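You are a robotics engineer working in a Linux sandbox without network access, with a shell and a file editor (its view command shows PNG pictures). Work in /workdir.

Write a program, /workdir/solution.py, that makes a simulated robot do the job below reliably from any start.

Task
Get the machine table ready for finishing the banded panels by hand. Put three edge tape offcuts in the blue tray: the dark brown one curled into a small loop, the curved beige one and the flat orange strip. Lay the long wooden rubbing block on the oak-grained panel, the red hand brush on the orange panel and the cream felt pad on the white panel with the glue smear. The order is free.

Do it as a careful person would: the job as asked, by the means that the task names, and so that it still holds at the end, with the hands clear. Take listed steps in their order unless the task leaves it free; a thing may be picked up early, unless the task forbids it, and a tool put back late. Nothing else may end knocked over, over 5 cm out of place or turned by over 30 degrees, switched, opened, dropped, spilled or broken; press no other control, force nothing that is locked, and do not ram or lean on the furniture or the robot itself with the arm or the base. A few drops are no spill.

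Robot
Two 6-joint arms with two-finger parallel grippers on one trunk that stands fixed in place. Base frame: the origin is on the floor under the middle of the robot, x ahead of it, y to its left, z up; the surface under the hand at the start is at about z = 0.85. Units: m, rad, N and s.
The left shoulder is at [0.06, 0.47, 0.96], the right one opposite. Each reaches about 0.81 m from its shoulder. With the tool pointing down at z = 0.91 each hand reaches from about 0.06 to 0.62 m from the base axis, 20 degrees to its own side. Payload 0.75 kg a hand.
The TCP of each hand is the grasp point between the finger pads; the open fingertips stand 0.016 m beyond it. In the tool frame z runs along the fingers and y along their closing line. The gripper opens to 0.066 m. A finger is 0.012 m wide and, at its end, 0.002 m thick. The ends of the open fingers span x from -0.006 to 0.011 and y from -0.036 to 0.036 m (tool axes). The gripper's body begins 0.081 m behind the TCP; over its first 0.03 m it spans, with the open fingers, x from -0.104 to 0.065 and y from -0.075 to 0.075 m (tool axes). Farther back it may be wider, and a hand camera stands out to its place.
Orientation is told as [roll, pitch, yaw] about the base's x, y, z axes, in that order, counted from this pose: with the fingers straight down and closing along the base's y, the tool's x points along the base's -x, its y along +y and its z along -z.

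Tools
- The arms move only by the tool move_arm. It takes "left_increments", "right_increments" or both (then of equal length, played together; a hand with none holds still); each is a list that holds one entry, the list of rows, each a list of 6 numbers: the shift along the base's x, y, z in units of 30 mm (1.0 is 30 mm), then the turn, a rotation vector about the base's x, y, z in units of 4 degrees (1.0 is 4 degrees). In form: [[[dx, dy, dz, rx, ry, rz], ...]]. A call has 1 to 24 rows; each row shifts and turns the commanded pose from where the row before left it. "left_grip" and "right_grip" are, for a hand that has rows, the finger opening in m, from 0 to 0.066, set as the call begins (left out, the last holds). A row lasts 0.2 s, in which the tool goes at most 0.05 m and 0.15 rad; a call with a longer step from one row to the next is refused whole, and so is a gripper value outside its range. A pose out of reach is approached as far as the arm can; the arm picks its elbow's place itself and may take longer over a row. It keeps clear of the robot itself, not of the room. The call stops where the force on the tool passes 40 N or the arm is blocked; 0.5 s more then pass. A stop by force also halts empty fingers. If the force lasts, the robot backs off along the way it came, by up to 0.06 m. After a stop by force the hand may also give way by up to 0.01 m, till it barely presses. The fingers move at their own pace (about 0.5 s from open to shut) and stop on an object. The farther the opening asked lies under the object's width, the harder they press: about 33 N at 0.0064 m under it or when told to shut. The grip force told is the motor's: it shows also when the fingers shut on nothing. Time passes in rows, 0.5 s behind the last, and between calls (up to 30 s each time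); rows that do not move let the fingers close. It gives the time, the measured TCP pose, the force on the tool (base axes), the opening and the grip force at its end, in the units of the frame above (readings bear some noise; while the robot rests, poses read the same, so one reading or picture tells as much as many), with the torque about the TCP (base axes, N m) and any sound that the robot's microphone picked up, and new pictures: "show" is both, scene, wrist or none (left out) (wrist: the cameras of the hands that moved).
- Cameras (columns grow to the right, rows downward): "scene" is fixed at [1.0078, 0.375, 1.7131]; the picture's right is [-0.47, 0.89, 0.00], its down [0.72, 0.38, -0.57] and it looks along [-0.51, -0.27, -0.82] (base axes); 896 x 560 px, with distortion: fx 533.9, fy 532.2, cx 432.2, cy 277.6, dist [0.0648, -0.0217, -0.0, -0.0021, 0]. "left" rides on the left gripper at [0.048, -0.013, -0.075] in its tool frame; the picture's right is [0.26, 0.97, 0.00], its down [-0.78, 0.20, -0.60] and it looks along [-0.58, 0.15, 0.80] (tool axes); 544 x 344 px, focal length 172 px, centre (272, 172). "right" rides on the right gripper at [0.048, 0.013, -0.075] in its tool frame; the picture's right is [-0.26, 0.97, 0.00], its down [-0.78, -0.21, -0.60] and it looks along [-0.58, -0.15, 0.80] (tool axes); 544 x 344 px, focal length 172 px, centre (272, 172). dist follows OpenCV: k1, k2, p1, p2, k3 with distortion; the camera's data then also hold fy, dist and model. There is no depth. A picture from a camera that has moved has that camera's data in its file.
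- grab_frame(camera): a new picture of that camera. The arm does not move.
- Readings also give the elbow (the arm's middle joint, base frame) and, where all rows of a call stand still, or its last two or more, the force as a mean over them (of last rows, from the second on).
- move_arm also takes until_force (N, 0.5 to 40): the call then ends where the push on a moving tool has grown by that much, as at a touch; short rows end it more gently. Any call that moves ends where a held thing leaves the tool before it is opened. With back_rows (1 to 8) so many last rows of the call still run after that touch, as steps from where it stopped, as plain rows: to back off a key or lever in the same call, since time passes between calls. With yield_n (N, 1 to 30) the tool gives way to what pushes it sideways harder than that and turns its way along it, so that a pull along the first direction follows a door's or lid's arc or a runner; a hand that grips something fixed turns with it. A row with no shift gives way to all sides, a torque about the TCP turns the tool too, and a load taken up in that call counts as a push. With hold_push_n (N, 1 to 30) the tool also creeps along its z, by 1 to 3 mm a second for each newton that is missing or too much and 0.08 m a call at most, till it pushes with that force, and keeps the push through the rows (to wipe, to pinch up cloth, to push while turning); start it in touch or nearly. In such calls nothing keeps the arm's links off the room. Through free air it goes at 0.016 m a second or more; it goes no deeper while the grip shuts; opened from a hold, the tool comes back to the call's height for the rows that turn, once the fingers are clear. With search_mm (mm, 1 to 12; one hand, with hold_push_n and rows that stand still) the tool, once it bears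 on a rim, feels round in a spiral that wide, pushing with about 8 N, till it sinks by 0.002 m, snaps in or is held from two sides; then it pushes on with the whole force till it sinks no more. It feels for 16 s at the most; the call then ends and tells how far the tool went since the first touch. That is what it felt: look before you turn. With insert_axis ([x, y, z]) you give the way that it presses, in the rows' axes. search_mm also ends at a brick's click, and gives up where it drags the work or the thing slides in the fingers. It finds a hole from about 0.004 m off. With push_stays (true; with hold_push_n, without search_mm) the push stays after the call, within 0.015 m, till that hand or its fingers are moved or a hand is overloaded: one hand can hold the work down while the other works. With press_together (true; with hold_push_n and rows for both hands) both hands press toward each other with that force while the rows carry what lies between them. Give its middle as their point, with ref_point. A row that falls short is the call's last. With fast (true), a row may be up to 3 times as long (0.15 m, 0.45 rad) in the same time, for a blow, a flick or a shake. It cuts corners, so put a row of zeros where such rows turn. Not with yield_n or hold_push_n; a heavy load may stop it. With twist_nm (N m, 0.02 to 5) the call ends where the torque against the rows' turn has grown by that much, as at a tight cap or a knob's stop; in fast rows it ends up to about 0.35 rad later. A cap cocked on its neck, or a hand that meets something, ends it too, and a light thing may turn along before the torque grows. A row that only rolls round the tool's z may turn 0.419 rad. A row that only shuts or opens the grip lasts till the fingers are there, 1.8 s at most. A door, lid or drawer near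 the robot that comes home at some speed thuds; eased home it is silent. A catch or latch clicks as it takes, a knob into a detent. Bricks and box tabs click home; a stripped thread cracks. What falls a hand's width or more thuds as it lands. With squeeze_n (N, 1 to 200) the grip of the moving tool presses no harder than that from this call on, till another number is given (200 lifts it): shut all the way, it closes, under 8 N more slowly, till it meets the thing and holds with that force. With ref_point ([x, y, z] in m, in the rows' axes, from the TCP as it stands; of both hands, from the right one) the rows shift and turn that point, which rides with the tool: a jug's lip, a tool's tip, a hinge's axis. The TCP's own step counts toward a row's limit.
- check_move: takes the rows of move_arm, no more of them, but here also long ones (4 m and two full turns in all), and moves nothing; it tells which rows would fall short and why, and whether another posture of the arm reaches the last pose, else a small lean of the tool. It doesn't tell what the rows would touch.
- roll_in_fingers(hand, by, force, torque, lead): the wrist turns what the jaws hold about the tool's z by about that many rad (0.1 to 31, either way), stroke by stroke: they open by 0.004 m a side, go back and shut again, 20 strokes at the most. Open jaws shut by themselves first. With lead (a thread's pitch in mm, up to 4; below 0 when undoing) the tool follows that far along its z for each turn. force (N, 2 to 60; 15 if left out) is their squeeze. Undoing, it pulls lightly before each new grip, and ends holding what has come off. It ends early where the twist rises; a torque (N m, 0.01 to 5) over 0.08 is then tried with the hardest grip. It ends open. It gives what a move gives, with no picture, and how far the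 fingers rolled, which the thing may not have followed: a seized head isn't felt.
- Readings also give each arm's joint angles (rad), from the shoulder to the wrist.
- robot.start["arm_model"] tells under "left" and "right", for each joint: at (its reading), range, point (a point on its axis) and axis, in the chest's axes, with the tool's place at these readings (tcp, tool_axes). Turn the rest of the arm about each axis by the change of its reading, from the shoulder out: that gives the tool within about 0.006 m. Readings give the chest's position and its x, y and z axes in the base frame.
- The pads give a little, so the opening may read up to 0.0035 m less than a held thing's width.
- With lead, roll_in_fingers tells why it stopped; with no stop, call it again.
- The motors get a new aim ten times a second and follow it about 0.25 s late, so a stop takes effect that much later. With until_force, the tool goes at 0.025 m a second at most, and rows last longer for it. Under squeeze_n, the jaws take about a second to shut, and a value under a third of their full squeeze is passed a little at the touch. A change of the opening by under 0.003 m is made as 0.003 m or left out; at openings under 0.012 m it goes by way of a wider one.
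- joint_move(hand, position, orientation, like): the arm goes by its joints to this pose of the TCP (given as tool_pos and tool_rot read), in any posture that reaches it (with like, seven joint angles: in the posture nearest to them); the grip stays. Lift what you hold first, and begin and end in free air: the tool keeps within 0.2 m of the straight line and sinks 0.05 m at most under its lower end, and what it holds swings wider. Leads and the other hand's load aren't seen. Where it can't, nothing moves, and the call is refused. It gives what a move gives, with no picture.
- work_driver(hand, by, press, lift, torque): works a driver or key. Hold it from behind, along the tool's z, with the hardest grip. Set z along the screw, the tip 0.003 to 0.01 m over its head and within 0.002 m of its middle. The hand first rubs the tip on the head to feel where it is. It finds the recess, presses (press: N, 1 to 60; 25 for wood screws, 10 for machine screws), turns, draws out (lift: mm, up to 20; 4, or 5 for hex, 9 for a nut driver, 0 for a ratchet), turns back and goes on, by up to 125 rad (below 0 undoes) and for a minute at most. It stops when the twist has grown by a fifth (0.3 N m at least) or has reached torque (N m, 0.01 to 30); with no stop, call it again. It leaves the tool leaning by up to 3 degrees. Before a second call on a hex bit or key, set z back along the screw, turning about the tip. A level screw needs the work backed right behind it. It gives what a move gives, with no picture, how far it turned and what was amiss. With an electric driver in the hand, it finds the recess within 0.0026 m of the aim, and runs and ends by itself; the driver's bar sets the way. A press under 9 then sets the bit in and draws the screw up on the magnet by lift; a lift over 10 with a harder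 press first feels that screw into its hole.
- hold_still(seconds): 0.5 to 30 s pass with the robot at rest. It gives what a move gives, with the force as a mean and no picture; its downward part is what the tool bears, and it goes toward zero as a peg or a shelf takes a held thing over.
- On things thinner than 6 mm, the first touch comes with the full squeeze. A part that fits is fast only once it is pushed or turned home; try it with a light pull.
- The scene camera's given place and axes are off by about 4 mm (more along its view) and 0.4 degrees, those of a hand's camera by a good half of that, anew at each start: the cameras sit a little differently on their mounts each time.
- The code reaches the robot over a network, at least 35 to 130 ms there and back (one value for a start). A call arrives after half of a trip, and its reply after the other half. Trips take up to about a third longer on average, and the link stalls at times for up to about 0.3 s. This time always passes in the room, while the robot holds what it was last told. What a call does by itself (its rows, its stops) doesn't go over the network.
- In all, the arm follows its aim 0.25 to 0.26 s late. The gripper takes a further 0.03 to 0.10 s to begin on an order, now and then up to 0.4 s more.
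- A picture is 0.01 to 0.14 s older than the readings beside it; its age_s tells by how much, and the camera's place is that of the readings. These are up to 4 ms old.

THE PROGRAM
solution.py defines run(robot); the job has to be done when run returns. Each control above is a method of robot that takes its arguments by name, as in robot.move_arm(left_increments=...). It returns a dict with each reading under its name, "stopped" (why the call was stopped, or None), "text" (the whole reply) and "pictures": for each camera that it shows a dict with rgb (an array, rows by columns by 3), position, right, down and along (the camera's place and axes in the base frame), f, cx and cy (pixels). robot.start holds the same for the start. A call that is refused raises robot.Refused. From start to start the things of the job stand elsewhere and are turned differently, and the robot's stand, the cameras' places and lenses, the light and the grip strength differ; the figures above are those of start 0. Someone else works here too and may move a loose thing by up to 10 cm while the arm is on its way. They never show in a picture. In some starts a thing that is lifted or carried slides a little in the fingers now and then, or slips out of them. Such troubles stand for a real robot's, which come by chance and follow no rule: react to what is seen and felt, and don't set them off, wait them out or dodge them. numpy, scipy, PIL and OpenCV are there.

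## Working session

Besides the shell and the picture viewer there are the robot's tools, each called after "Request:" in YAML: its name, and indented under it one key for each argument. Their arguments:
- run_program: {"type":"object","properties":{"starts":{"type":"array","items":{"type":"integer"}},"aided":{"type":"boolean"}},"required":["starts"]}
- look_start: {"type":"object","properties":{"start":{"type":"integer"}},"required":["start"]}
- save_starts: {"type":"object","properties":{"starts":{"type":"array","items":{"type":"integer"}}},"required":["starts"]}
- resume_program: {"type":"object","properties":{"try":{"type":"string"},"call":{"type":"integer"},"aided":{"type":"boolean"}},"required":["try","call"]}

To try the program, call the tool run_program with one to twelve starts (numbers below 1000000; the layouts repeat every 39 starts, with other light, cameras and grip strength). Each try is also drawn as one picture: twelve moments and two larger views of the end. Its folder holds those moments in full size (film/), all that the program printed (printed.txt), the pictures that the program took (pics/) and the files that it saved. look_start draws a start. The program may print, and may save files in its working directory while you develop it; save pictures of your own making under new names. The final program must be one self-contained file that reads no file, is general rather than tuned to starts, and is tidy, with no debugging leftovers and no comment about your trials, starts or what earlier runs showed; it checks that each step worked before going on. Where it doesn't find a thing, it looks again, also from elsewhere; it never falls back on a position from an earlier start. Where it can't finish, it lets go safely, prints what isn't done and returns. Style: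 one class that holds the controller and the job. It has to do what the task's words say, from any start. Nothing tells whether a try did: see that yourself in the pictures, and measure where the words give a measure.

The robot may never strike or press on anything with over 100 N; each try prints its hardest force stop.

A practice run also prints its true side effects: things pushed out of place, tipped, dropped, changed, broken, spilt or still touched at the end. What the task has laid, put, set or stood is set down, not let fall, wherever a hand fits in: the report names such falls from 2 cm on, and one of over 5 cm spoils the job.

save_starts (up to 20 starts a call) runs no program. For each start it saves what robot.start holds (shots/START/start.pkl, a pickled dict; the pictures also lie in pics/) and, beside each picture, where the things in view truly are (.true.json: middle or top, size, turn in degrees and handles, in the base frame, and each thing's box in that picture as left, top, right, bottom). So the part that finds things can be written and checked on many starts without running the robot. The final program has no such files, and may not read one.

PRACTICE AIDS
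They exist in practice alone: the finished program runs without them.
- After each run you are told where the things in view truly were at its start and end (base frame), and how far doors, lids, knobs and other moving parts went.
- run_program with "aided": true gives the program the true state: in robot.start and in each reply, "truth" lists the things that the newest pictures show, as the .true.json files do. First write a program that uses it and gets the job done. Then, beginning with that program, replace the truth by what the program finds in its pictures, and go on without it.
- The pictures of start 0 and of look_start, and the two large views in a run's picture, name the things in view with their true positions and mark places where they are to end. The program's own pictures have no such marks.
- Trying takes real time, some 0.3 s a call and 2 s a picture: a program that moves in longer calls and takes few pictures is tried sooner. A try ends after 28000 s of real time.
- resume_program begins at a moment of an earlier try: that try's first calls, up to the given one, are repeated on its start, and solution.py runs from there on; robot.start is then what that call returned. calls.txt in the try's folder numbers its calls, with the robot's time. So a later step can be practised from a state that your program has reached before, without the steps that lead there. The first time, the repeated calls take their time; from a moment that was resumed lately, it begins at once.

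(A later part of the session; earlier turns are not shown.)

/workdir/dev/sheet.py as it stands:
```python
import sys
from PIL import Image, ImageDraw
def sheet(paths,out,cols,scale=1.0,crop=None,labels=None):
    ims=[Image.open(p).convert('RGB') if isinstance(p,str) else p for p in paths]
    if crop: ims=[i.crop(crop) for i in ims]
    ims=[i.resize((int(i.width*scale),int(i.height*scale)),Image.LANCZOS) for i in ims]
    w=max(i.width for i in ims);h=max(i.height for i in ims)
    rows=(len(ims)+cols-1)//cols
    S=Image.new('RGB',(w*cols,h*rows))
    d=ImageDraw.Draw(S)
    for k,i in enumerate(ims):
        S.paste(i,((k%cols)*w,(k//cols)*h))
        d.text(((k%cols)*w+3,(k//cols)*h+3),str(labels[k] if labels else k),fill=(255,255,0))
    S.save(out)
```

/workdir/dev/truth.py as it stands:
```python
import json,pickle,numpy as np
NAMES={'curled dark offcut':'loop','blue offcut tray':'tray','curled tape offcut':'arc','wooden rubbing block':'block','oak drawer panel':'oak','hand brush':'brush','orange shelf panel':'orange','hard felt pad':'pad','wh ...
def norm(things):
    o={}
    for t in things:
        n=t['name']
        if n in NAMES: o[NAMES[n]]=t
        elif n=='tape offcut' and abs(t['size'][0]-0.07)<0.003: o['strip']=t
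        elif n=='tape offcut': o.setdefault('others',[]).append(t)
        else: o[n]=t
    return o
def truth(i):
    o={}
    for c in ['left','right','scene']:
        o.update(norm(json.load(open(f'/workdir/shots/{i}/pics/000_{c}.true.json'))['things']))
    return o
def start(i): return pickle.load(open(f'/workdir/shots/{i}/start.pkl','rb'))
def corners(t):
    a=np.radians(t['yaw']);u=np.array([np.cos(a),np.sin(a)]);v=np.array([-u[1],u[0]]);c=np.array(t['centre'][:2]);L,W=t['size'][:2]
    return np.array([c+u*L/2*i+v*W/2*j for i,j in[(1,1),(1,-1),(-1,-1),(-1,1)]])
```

View /workdir/view/w.png

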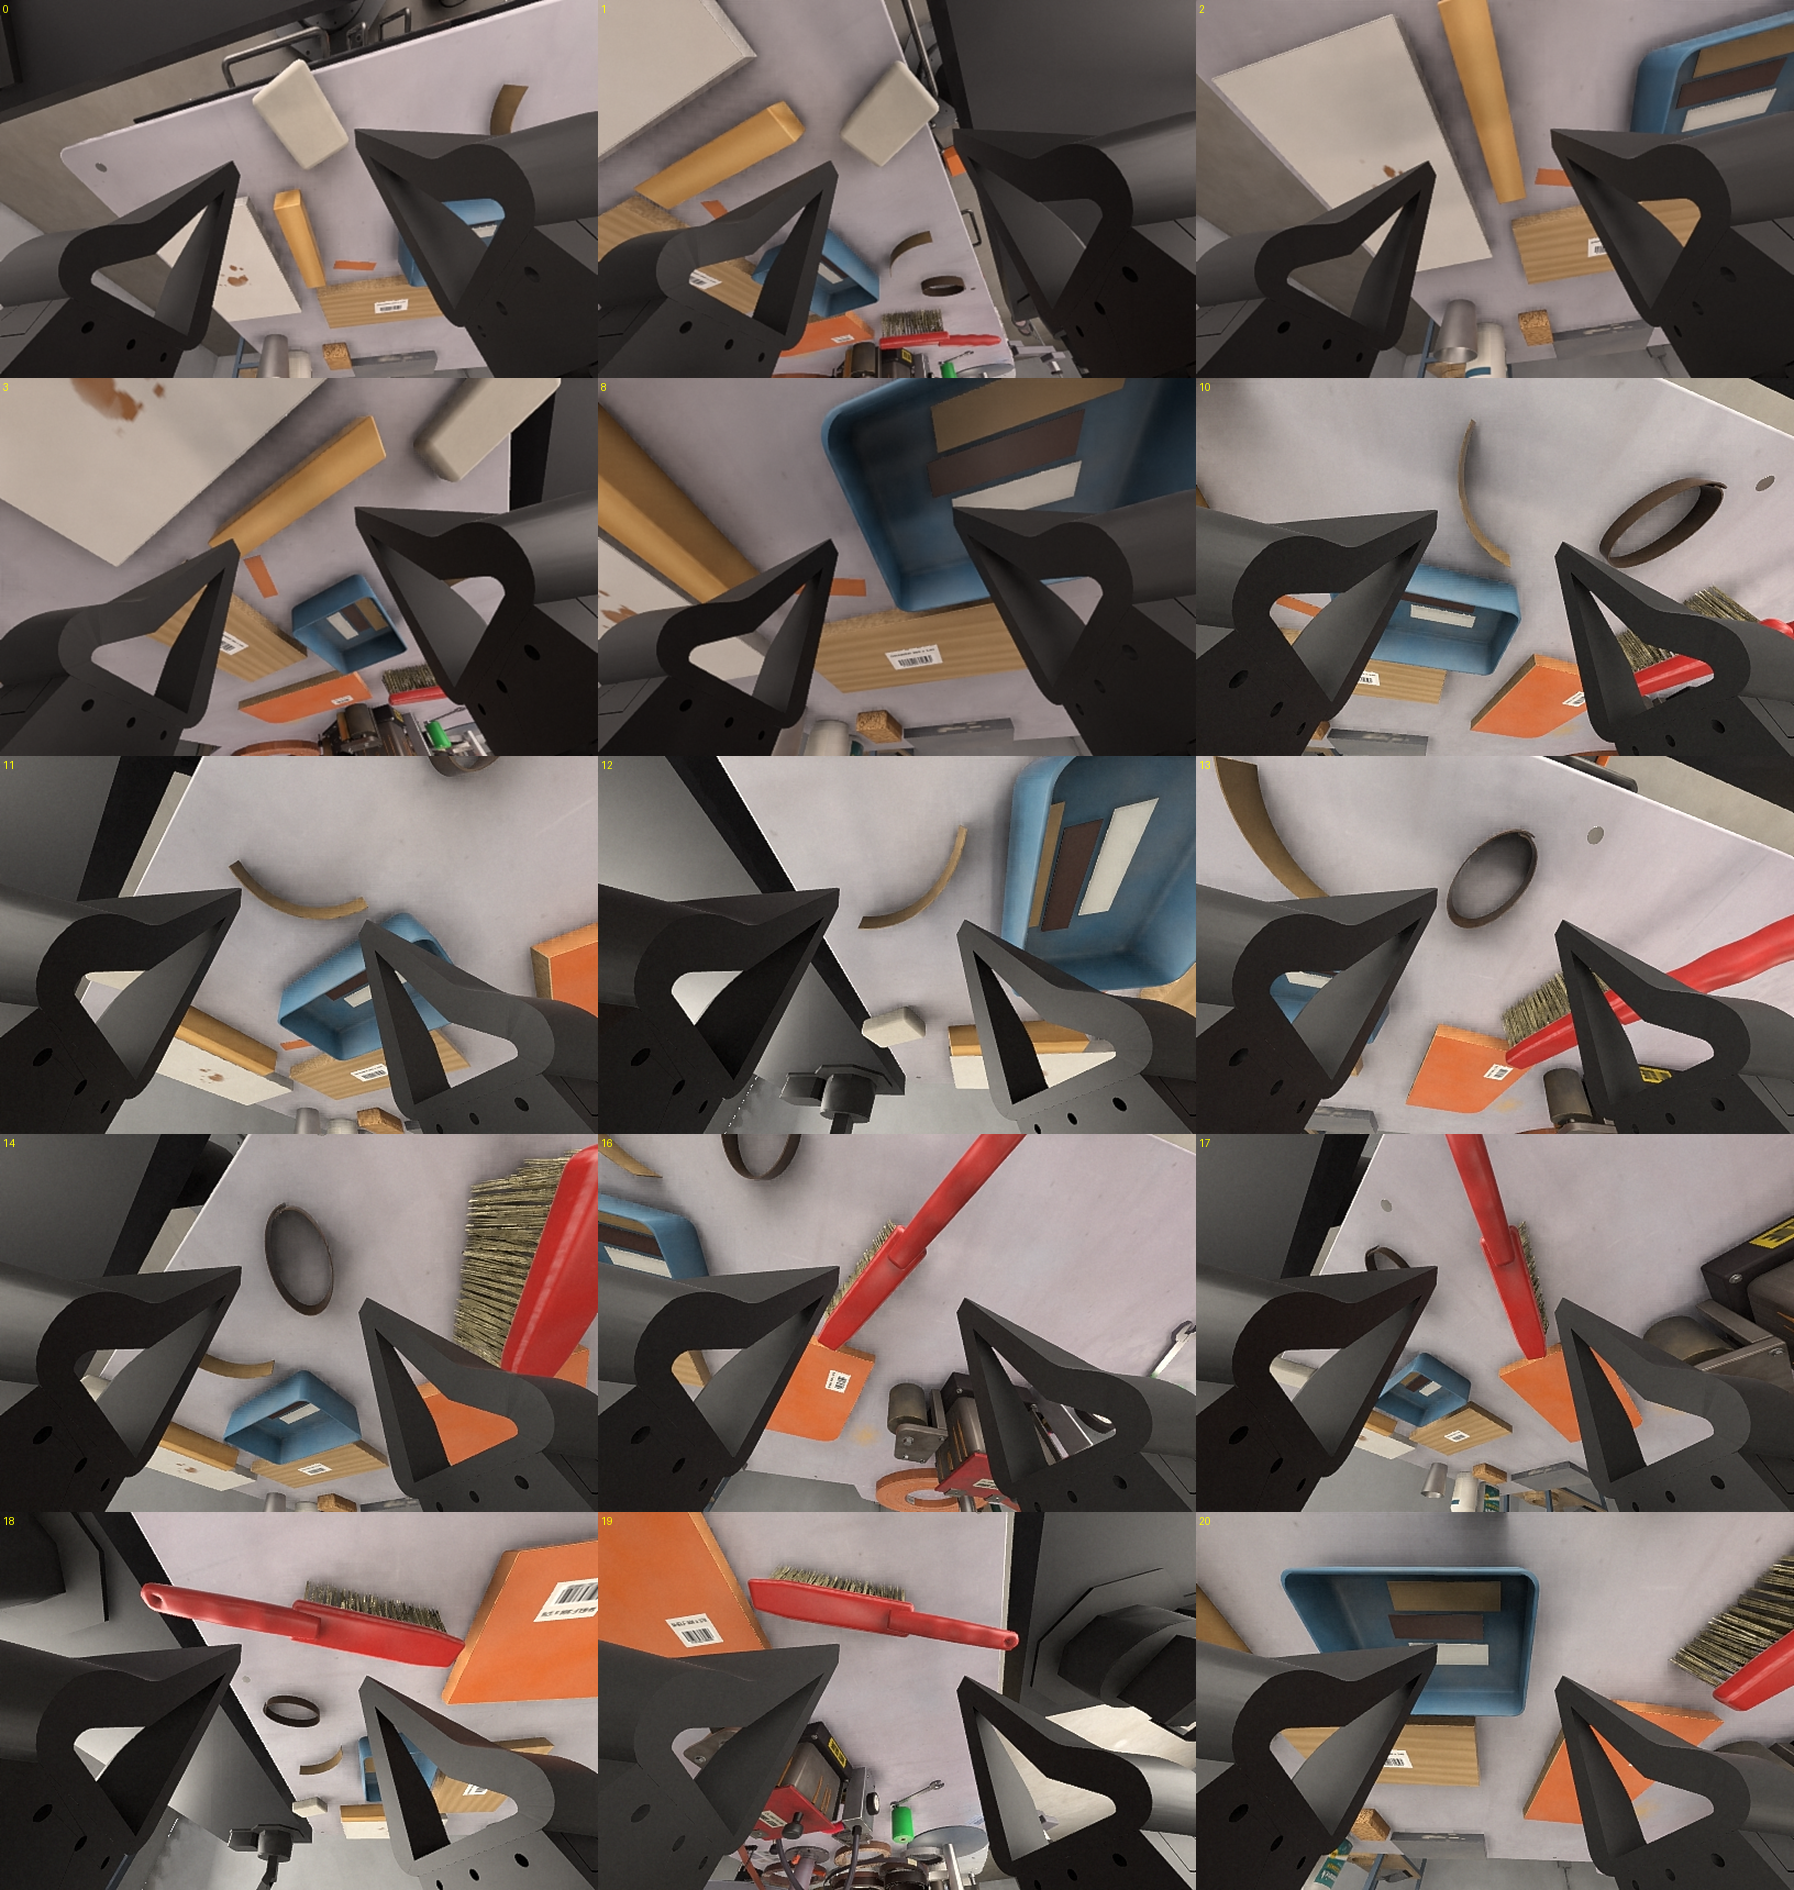

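```bash
cd /workdir; cat > dev/colstat.py <<'E'
import sys; sys.path.insert(0,'/workdir/dev')
from truth import *
import cv2
def proj(pic,P):
    R=np.array([pic['right'],pic['down'],pic['along']]); q=(P-pic['position'])@R.T
    x=q[:,0]/q[:,2];y=q[:,1]/q[:,2]
    d=pic.get('dist',np.zeros(5)); r2=x*x+y*y; k=1+d[0]*r2+d[1]*r2*r2+d[4]*r2**3
    xd=x*k+2*d[2]*x*y+d[3]*(r2+2*x*x); yd=y*k+d[2]*(r2+2*y*y)+2*d[3]*x*y
    return np.c_[xd*pic['f']+pic['cx'],yd*pic.get('fy',pic['f'])+pic['cy']]
if __name__=='__main__':
  np.set_printoptions(precision=2,suppress=True,linewidth=200)
  A={}
  for i in range(39):
    s=start(i);T=truth(i);pic=s['pictures']['scene'];im=cv2.GaussianBlur(pic['rgb'].astype(np.float32),(0,0),0.7)
    g=np.array([(x,y,0.85) for x in np.arange(.26,.8,.01) for y in np.arange(-.3,.5,.01)])
    def samp(P):
        uv=np.round(proj(pic,P)).astype(int); ok=(uv[:,0]>=0)&(uv[:,0]<896)&(uv[:,1]>=0)&(uv[:,1]<560); uv=uv[ok]; return im[uv[:,1],uv[:,0]]
    c=samp(g); l=np.log(c+4); ok=(abs(l[:,0]-l[:,2])<0.25)&(c.mean(1)>70); tab=np.median(c[ok],0)
    out=[]
    for n,fr in dict(pad=.4,white=.8,oak=.8,block=.3,orange=.8,strip=.3,tray=.9,brush=.2).items():
        t=T[n];a=np.radians(t['yaw']);u=np.array([np.cos(a),np.sin(a),0]);v=np.array([-u[1],u[0],0]);cc=np.array(t['centre']);cc[2]=t['foot_top_z'][1]-(0.005 if n=='brush' else 0.02 if n=='tray' else 0)
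        P=np.array([cc+u*t['size'][0]/2*p*.7+v*t['size'][1]/2*q*fr for p in np.linspace(-1,1,15) for q in np.linspace(-1,1,7)])
        m=np.median(samp(P),0); l=np.log((m+4)/(tab+4)); A.setdefault(n,[]).append([l[0]-l[1],l[1]-l[2],l.mean()])
    print(i,tab.round(), 'pad',np.array(A['pad'][-1]),'white',np.array(A['white'][-1]), pic.get('model'),pic.get('dist'))
  for n,a in A.items(): print(n,np.min(a,0),np.median(a,0),np.max(a,0))
E
python3 dev/colstat.py; python3 -c "
import sys; sys.path.insert(0,'dev')
from truth import *
for i in range(0,39,4):
    s=start(i); print([(round(s['pictures'][h]['f'],1),s['pictures'][h]['cx'],s['pictures'][h]['cy'],s['pictures'][h].get('dist'),s['pictures'][h]['rgb'].shape) for h in('left','right')])"
```

```text
0 [161. 151. 158.] pad [0.   0.1  0.11] white [-0.01  0.07  0.19] radial [ 0.06 -0.02 -0.   -0.    0.  ]
1 [182. 174. 185.] pad [-0.    0.09  0.09] white [-0.01  0.06  0.19] radial [ 0.06 -0.02 -0.   -0.    0.  ]
2 [184. 179. 188.] pad [-0.    0.09  0.07] white [-0.01  0.07  0.18] radial [ 0.06 -0.02 -0.   -0.    0.  ]
3 [160. 162. 177.] pad [0.   0.11 0.11] white [-0.02  0.07  0.24] radial [ 0.06 -0.02 -0.   -0.    0.  ]
4 [160. 158. 167.] pad [0.   0.09 0.08] white [-0.01  0.07  0.21] radial [ 0.06 -0.02 -0.   -0.    0.  ]
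5 [167. 163. 177.] pad [-0.01  0.11 -0.02] white [-0.02  0.08  0.19] radial [ 0.06 -0.02 -0.   -0.    0.  ]
6 [158. 158. 171.] pad [0.   0.1  0.08] white [-0.01  0.06  0.22] radial [ 0.06 -0.02 -0.   -0.    0.  ]
7 [172. 164. 168.] pad [0.   0.1  0.08] white [-0.02  0.06  0.22] radial [ 0.06 -0.02 -0.   -0.    0.  ]
8 [166. 158. 164.] pad [0.01 0.1  0.07] white [-0.01  0.06  0.2 ] radial [ 0.06 -0.02 -0.   -0.    0.  ]
9 [215. 202. 216.] pad [-0.01  0.1   0.03] white [-0.04  0.07  0.17] radial [ 0.06 -0.02 -0.   -0.    0.  ]
10 [179. 169. 172.] pad [0.   0.09 0.04] white [-0.01  0.06  0.13] radial [ 0.06 -0.02 -0.   -0.    0.  ]
11 [166. 165. 176.] pad [0.01 0.11 0.12] white [-0.01  0.07  0.22] radial [ 0.06 -0.02 -0.   -0.    0.  ]
12 [166. 160. 170.] pad [-0.    0.09  0.12] white [-0.01  0.06  0.2 ] radial [ 0.06 -0.02 -0.   -0.    0.  ]
13 [181. 175. 184.] pad [0.01 0.09 0.09] white [-0.01  0.06  0.2 ] radial [ 0.06 -0.02 -0.   -0.    0.  ]
14 [176. 169. 175.] pad [0.   0.1  0.11] white [-0.01  0.05  0.26] radial [ 0.06 -0.02 -0.   -0.    0.  ]
15 [160. 157. 165.] pad [0.   0.11 0.09] white [-0.01  0.07  0.18] radial [ 0.06 -0.02 -0.   -0.    0.  ]
16 [172. 163. 168.] pad [0.   0.09 0.1 ] white [-0.01  0.07  0.18] radial [ 0.06 -0.02 -0.   -0.    0.  ]
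17 [169. 160. 166.] pad [-0.    0.09  0.05] white [-0.01  0.06  0.2 ] radial [ 0.06 -0.02 -0.   -0.    0.  ]
18 [162. 156. 164.] pad [-0.01  0.09  0.11] white [-0.02  0.06  0.21] radial [ 0.06 -0.02 -0.   -0.    0.  ]
19 [170. 168. 179.] pad [-0.   0.1  0.1] white [-0.01  0.07  0.19] radial [ 0.06 -0.02 -0.   -0.    0.  ]
20 [172. 161. 165.] pad [0.   0.09 0.1 ] white [-0.01  0.06  0.17] radial [ 0.06 -0.02 -0.   -0.    0.  ]
21 [174. 170. 178.] pad [0.  0.1 0.1] white [-0.02  0.07  0.19] radial [ 0.06 -0.02 -0.   -0.    0.  ]
22 [216. 216. 240.] pad [0.   0.1  0.05] white [0.   0.1  0.13] radial [ 0.06 -0.02 -0.   -0.    0.  ]
23 [170. 162. 167.] pad [-0.    0.1   0.07] white [-0.01  0.07  0.16] radial [ 0.06 -0.02 -0.   -0.    0.  ]
24 [170. 160. 158.] pad [-0.01  0.09  0.1 ] white [-0.02  0.06  0.23] radial [ 0.06 -0.02 -0.   -0.    0.  ]
25 [176. 166. 169.] pad [ 0.    0.1  -0.01] white [-0.01  0.07  0.13] radial [ 0.06 -0.02 -0.   -0.    0.  ]
26 [163. 161. 174.] pad [-0.    0.08  0.03] white [-0.01  0.07  0.2 ] radial [ 0.06 -0.02 -0.   -0.    0.  ]
27 [191. 184. 194.] pad [0.   0.1  0.02] white [-0.02  0.06  0.15] radial [ 0.06 -0.02 -0.   -0.    0.  ]
28 [159. 155. 154.] pad [0.01 0.1  0.07] white [-0.01  0.07  0.17] radial [ 0.06 -0.02 -0.   -0.    0.  ]
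29 [175. 167. 172.] pad [0.   0.11 0.07] white [-0.01  0.07  0.16] radial [ 0.06 -0.02 -0.   -0.    0.  ]
30 [173. 166. 170.] pad [-0.01  0.1   0.11] white [-0.02  0.06  0.2 ] radial [ 0.06 -0.02 -0.   -0.    0.  ]
31 [183. 181. 188.] pad [0.   0.1  0.11] white [-0.01  0.06  0.22] radial [ 0.06 -0.02 -0.   -0.    0.  ]
32 [170. 161. 169.] pad [-0.01  0.08  0.13] white [-0.01  0.06  0.2 ] radial [ 0.06 -0.02 -0.   -0.    0.  ]
33 [185. 182. 194.] pad [0.   0.11 0.06] white [-0.01  0.07  0.17] radial [ 0.06 -0.02 -0.   -0.    0.  ]
34 [189. 188. 202.] pad [0.   0.1  0.07] white [-0.01  0.06  0.18] radial [ 0.06 -0.02 -0.   -0.    0.  ]
35 [168. 164. 170.] pad [-0.    0.1   0.04] white [-0.01  0.07  0.16] radial [ 0.06 -0.02 -0.   -0.    0.  ]
36 [153. 140. 141.] pad [ 0.09  0.05 -1.56] white [-0.01  0.07  0.25] radial [ 0.06 -0.02 -0.   -0.    0.  ]
37 [174. 166. 170.] pad [-0.    0.09  0.14] white [-0.01  0.06  0.19] radial [ 0.06 -0.02 -0.   -0.    0.  ]
38 [172. 167. 180.] pad [0.01 0.1  0.11] white [-0.01  0.06  0.21] radial [ 0.06 -0.02 -0.   -0.    0.  ]
pad [-0.01  0.05 -1.56] [0.   0.1  0.08] [0.09 0.11 0.14]
white [-0.04  0.05  0.13] [-0.01  0.07  0.19] [0.   0.1  0.26]
oak [ 0.11  0.26 -0.25] [ 0.15  0.31 -0.17] [ 0.16  0.35 -0.12]
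block [ 0.08  0.1  -0.23] [ 0.17  0.38 -0.05] [0.21 0.5  0.08]
orange [ 0.48  0.35 -0.38] [ 0.52  0.42 -0.31] [ 0.57  0.5  -0.26]
strip [-0.36 -0.15 -1.16] [ 0.34  0.31 -0.27] [0.44 0.46 0.01]
tray [-0.27 -0.17 -1.13] [-0.16 -0.04 -0.94] [-0.01  0.11 -0.76]
brush [ 0.01 -0.01 -0.7 ] [ 0.75  0.04 -0.44] [1.06 0.09 0.16]
[(172.3, 272.0, 172.0, None, (344, 544, 3)), (172.3, 272.0, 172.0, None, (344, 544, 3))]
[(172.3, 272.0, 172.0, None, (344, 544, 3)), (172.3, 272.0, 172.0, None, (344, 544, 3))]
[(172.3, 272.0, 172.0, None, (344, 544, 3)), (172.3, 272.0, 172.0, None, (344, 544, 3))]
[(172.3, 272.0, 172.0, None, (344, 544, 3)), (172.3, 272.0, 172.0, None, (344, 544, 3))]
[(172.3, 272.0, 172.0, None, (344, 544, 3)), (172.3, 272.0, 172.0, None, (344, 544, 3))]
[(172.3, 272.0, 172.0, None, (344, 544, 3)), (172.3, 272.0, 172.0, None, (344, 544, 3))]
[(172.3, 272.0, 172.0, None, (344, 544, 3)), (172.3, 272.0, 172.0, None, (344, 544, 3))]
[(172.3, 272.0, 172.0, None, (344, 544, 3)), (172.3, 272.0, 172.0, None, (344, 544, 3))]
[(172.3, 272.0, 172.0, None, (344, 544, 3)), (172.3, 272.0, 172.0, None, (344, 544, 3))]
[(172.3, 272.0, 172.0, None, (344, 544, 3)), (172.3, 272.0, 172.0, None, (344, 544, 3))]
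```

```bash
cd /workdir; python3 - <<'E'
import sys,pickle,glob; sys.path.insert(0,'dev')
from sheet import sheet
from truth import *
from PIL import Image
import cv2
ims=[]
def feat(rgb):
    im=cv2.GaussianBlur(rgb.astype(np.float32),(0,0),0.8); l=np.log(im+6)
    a=l[...,0]-l[...,1]; b=l[...,1]-l[...,2]; L=l.mean(2)
    ok=(abs(a-0.03)<0.08)&(abs(b+0.03)<0.09)&(L>4.6)
    a0,b0,L0=np.median(a[ok]),np.median(b[ok]),np.median(L[ok])
    return a-a0,b-b0,L-L0
def vis(x,s): return Image.fromarray(cv2.applyColorMap(np.clip(128+x/s*127,0,255).astype(np.uint8),cv2.COLORMAP_TURBO)[...,::-1])
pics=[start(0)['pictures']['scene']['rgb'][90:434,140:684],start(22)['pictures']['scene']['rgb'][190:534,60:604]]
for k in (1,3,11,13):
    d=pickle.load(open(f'runs/004_start4/shot{k:03d}.pkl','rb')); pics.append(d['pictures'][d['hand']]['rgb'])
for p in pics:
    a,b,L=feat(p); ims+=[vis(a,0.3),vis(b,0.2),vis(L,1.2)]
sheet(ims,'view/w.png',3,0.9)
E
```

```text
(no output)
```

View /workdir/view/w.png

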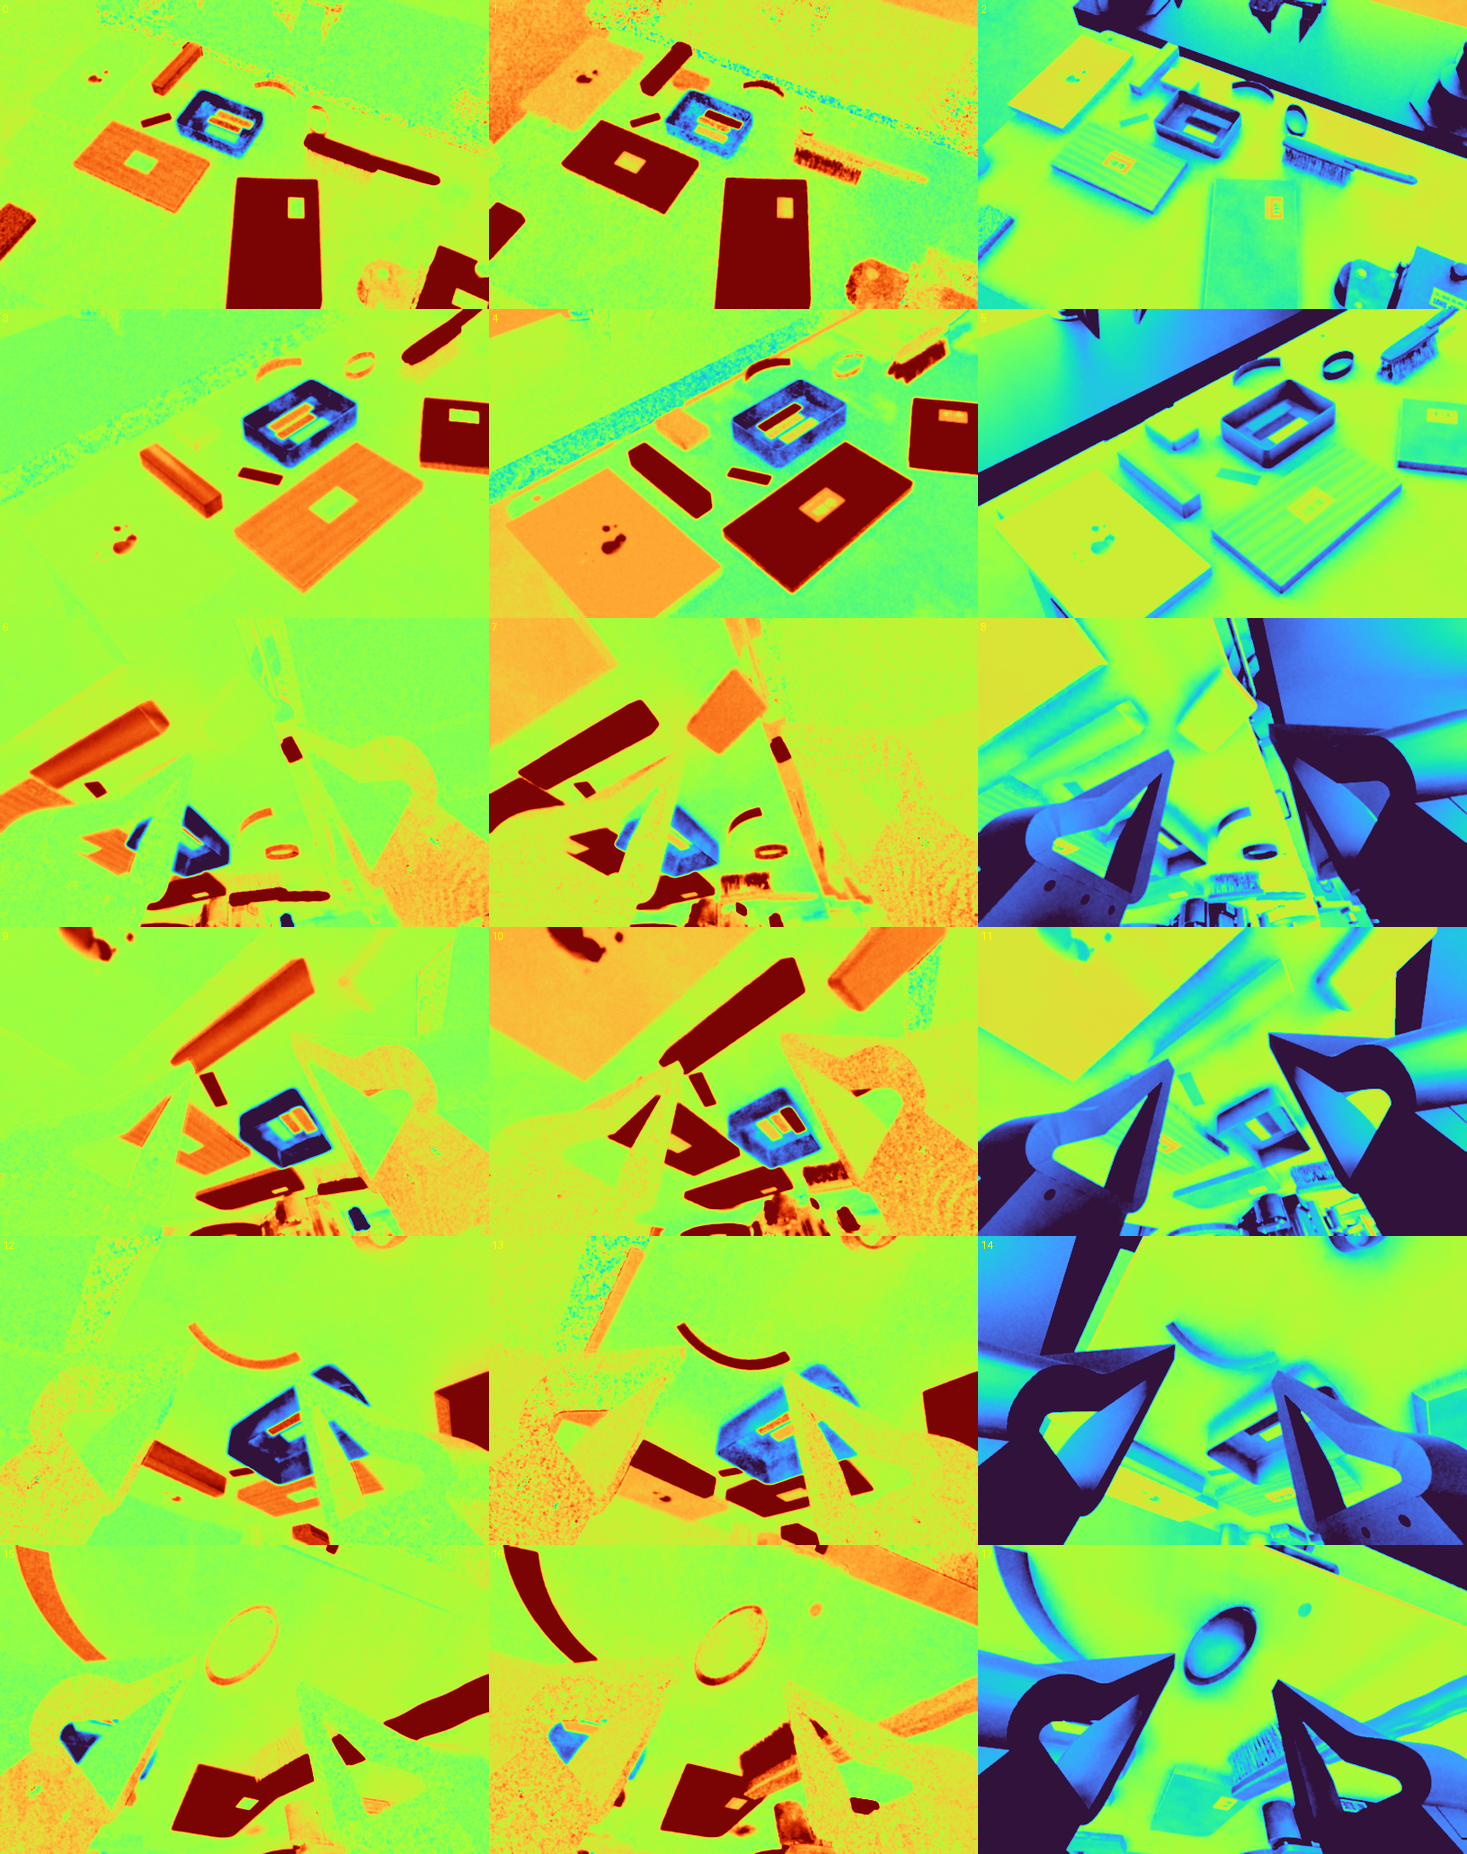

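```bash
cd /workdir; python3 - <<'E'
import sys,pickle,glob,json; sys.path.insert(0,'dev')
from sheet import sheet
from truth import *
from PIL import Image,ImageDraw
import cv2
def feat(rgb):
    im=cv2.GaussianBlur(rgb.astype(np.float32),(0,0),0.7); l=np.log(im+6)
    a=l[...,0]-l[...,1]; b=l[...,1]-l[...,2]; L=l.mean(2)
    ok=(abs(a-0.03)<0.08)&(abs(b+0.03)<0.09)&(L>4.6)
    a0,b0,L0=np.median(a[ok]),np.median(b[ok]),np.median(L[ok])
    return a-a0,b-b0,L-L0
H={}
for i in range(39):
    s=start(i)
    for c in ('scene','left','right'):
        a,b,L=feat(s['pictures'][c]['rgb']); T=norm(json.load(open(f'shots/{i}/pics/000_{c}.true.json'))['things'])
        for n in 'loop arc block oak orange strip brush tray'.split():
            if n in T:
                l,t,r,bo=T[n]['box']; sl=(slice(max(t,0),bo),slice(max(l,0),r))
                H.setdefault((n,c=='scene'),[]).append(np.c_[a[sl].ravel(),b[sl].ravel(),L[sl].ravel()])
ims=[];lab=[]
for sc in (True,False):
  for mode in (0,1):
    for n in 'loop arc block oak orange strip brush tray'.split():
        x=np.concatenate(H[n,sc])
        if mode==0: h=np.histogram2d(x[:,1],x[:,0],bins=(220,220),range=((-.6,1.6),(-.8,1.4)))[0]
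        else: h=np.histogram2d(x[:,2],x[:,0]+x[:,1],bins=(220,220),range=((-3.4,1),(-.8,1.4)))[0]
        h=np.log1p(h); im=np.ascontiguousarray(cv2.applyColorMap((h/h.max()*255).astype(np.uint8),cv2.COLORMAP_TURBO)[::-1,:,::-1])
        for k in range(0,220,20): im[k,::3]=160; im[::3,k]=160
        im[:,80]=255; im[160 if mode==0 else 50]=255
        ims.append(Image.fromarray(im)); lab.append(n+(' a,b' if mode==0 else ' a+b,L'))
sheet(ims,'view/w.png',8,1,labels=lab)
E
```

```text
Traceback (most recent call last):
  File "<stdin>", line 19, in <module>
KeyError: 'box'
```

View /workdir/view/w.png

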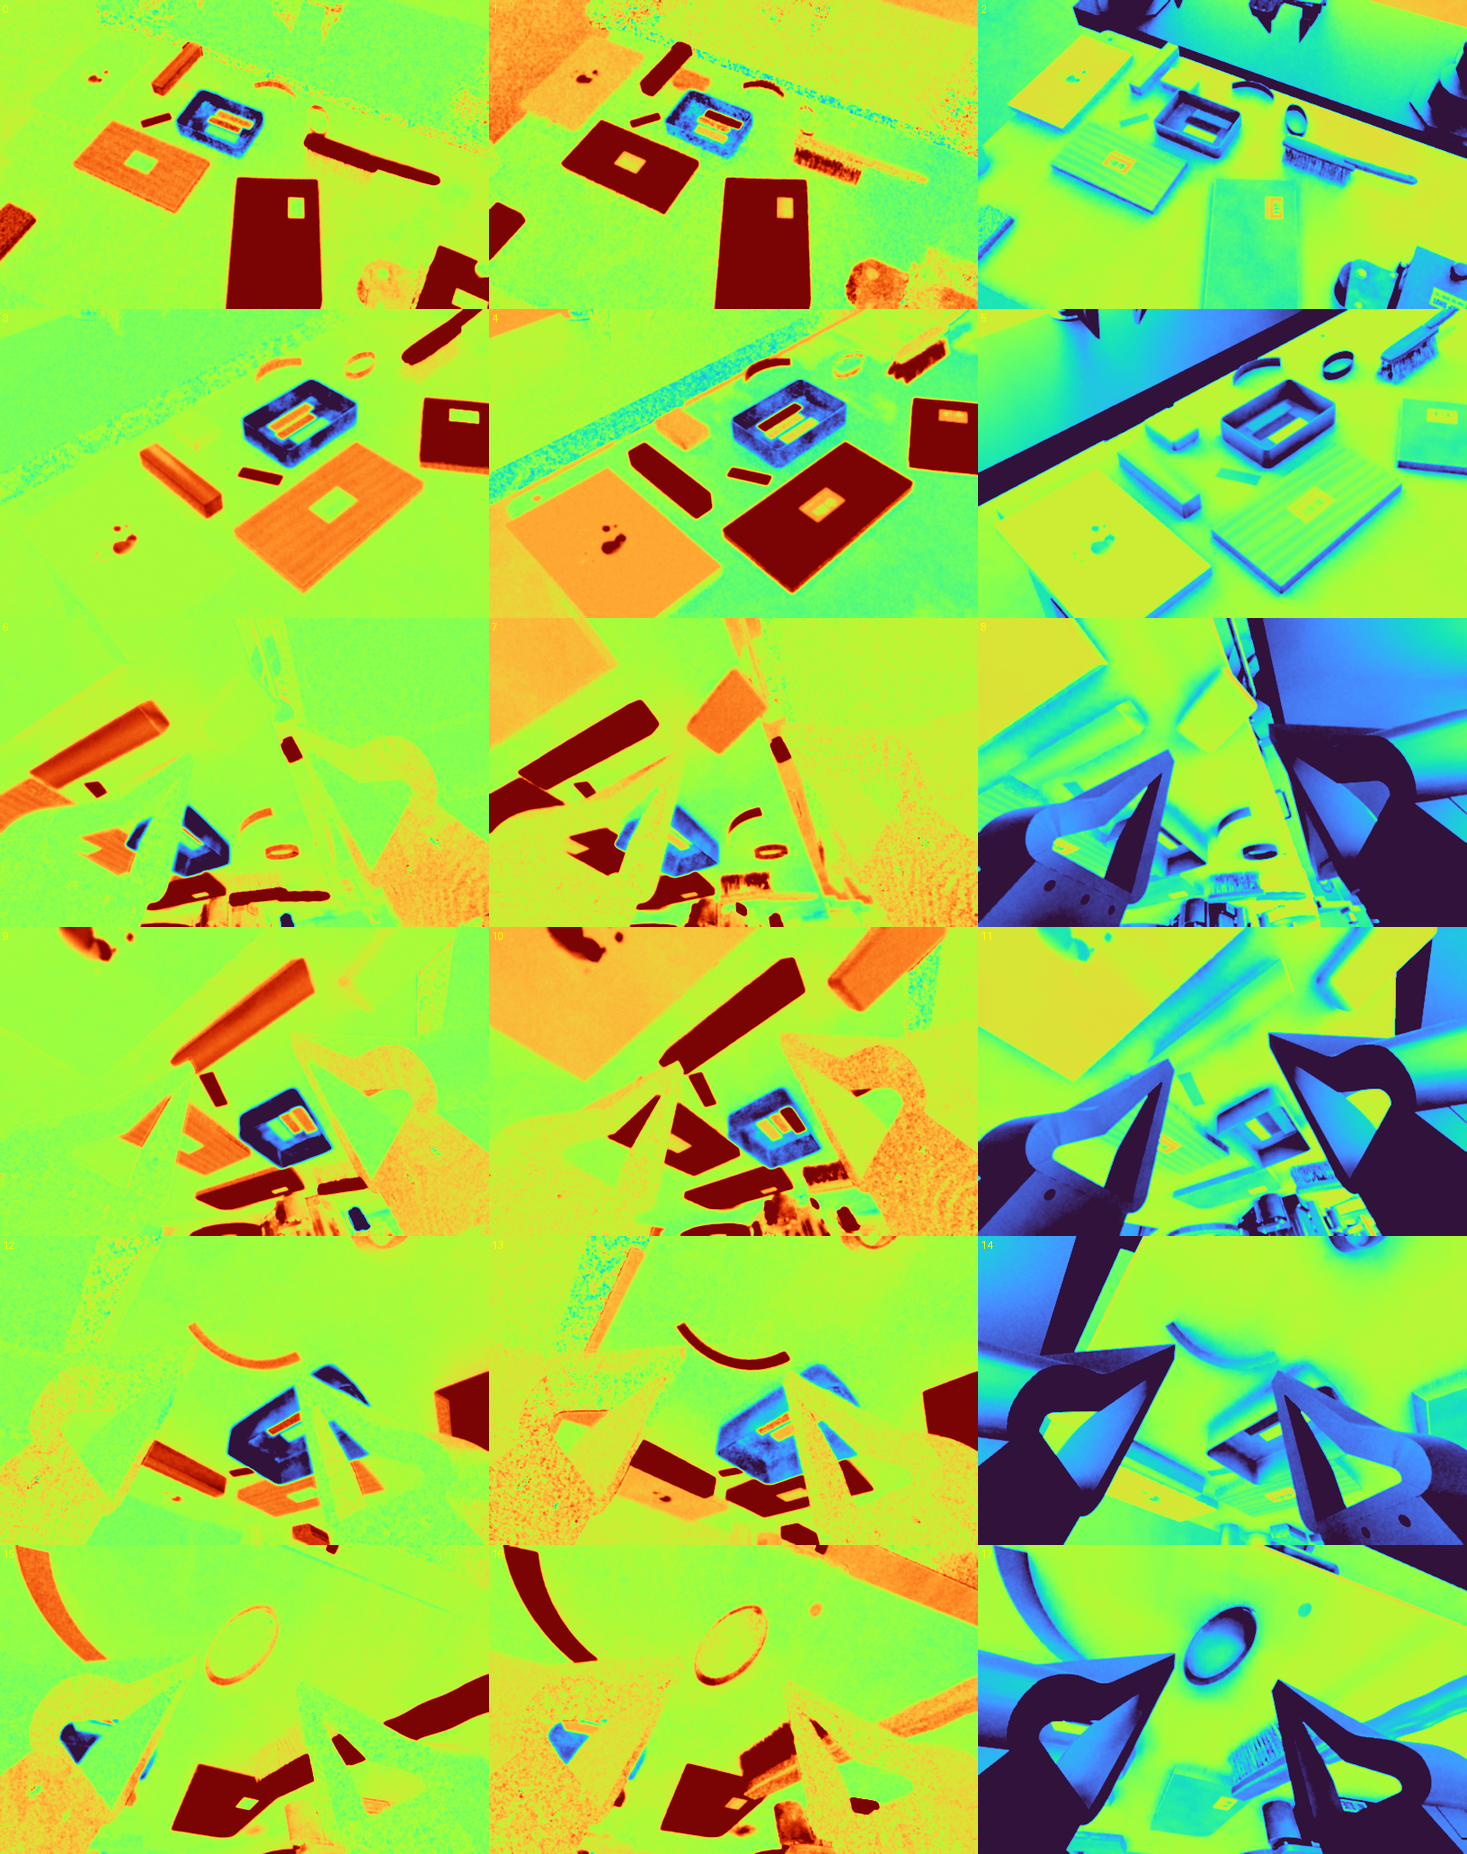

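```bash
cd /workdir; cat > dev/clus.py <<'E'
import sys,pickle,glob,json; sys.path.insert(0,'dev')
from sheet import sheet
from truth import *
from PIL import Image,ImageDraw
import cv2
def feat(rgb):
    im=cv2.GaussianBlur(rgb.astype(np.float32),(0,0),0.7); l=np.log(im+6)
    a=l[...,0]-l[...,1]; b=l[...,1]-l[...,2]; L=l.mean(2)
    ok=(abs(a-0.03)<0.08)&(abs(b+0.03)<0.09)&(L>4.6)
    a0,b0,L0=np.median(a[ok]),np.median(b[ok]),np.median(L[ok])
    return a-a0,b-b0,L-L0
H={}
for i in range(39):
    s=start(i)
    for c in ('scene','left','right'):
        a,b,L=feat(s['pictures'][c]['rgb']); T=norm(json.load(open(f'shots/{i}/pics/000_{c}.true.json'))['things'])
        for n in 'loop arc block oak orange strip brush tray'.split():
            if n in T and 'box' in T[n]:
                l,t,r,bo=T[n]['box']; sl=(slice(max(t,0),bo),slice(max(l,0),r))
                H.setdefault((n,c=='scene'),[]).append(np.c_[a[sl].ravel(),b[sl].ravel(),L[sl].ravel()])
ims=[];lab=[]
for sc in (True,False):
  for mode in (0,1):
    for n in 'loop arc block oak orange strip brush tray'.split():
        x=np.concatenate(H[n,sc])
        if mode==0: h=np.histogram2d(x[:,1],x[:,0],bins=(220,220),range=((-.6,1.6),(-.8,1.4)))[0]
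        else: h=np.histogram2d(x[:,2],x[:,0]+x[:,1],bins=(220,220),range=((-3.4,1),(-.8,1.4)))[0]
        h=np.log1p(h); im=np.ascontiguousarray(cv2.applyColorMap((h/h.max()*255).astype(np.uint8),cv2.COLORMAP_TURBO)[::-1,:,::-1])
        for k in range(0,220,20): im[k,::3]=160; im[::3,k]=160
        im[:,80]=255; im[160 if mode==0 else 50]=255
        ims.append(Image.fromarray(im)); lab.append(n+(' a,b' if mode==0 else ' a+b,L'))
sheet(ims,'view/w.png',8,1,labels=lab)
E
python3 dev/clus.py && echo ok
```

```text
ok
```

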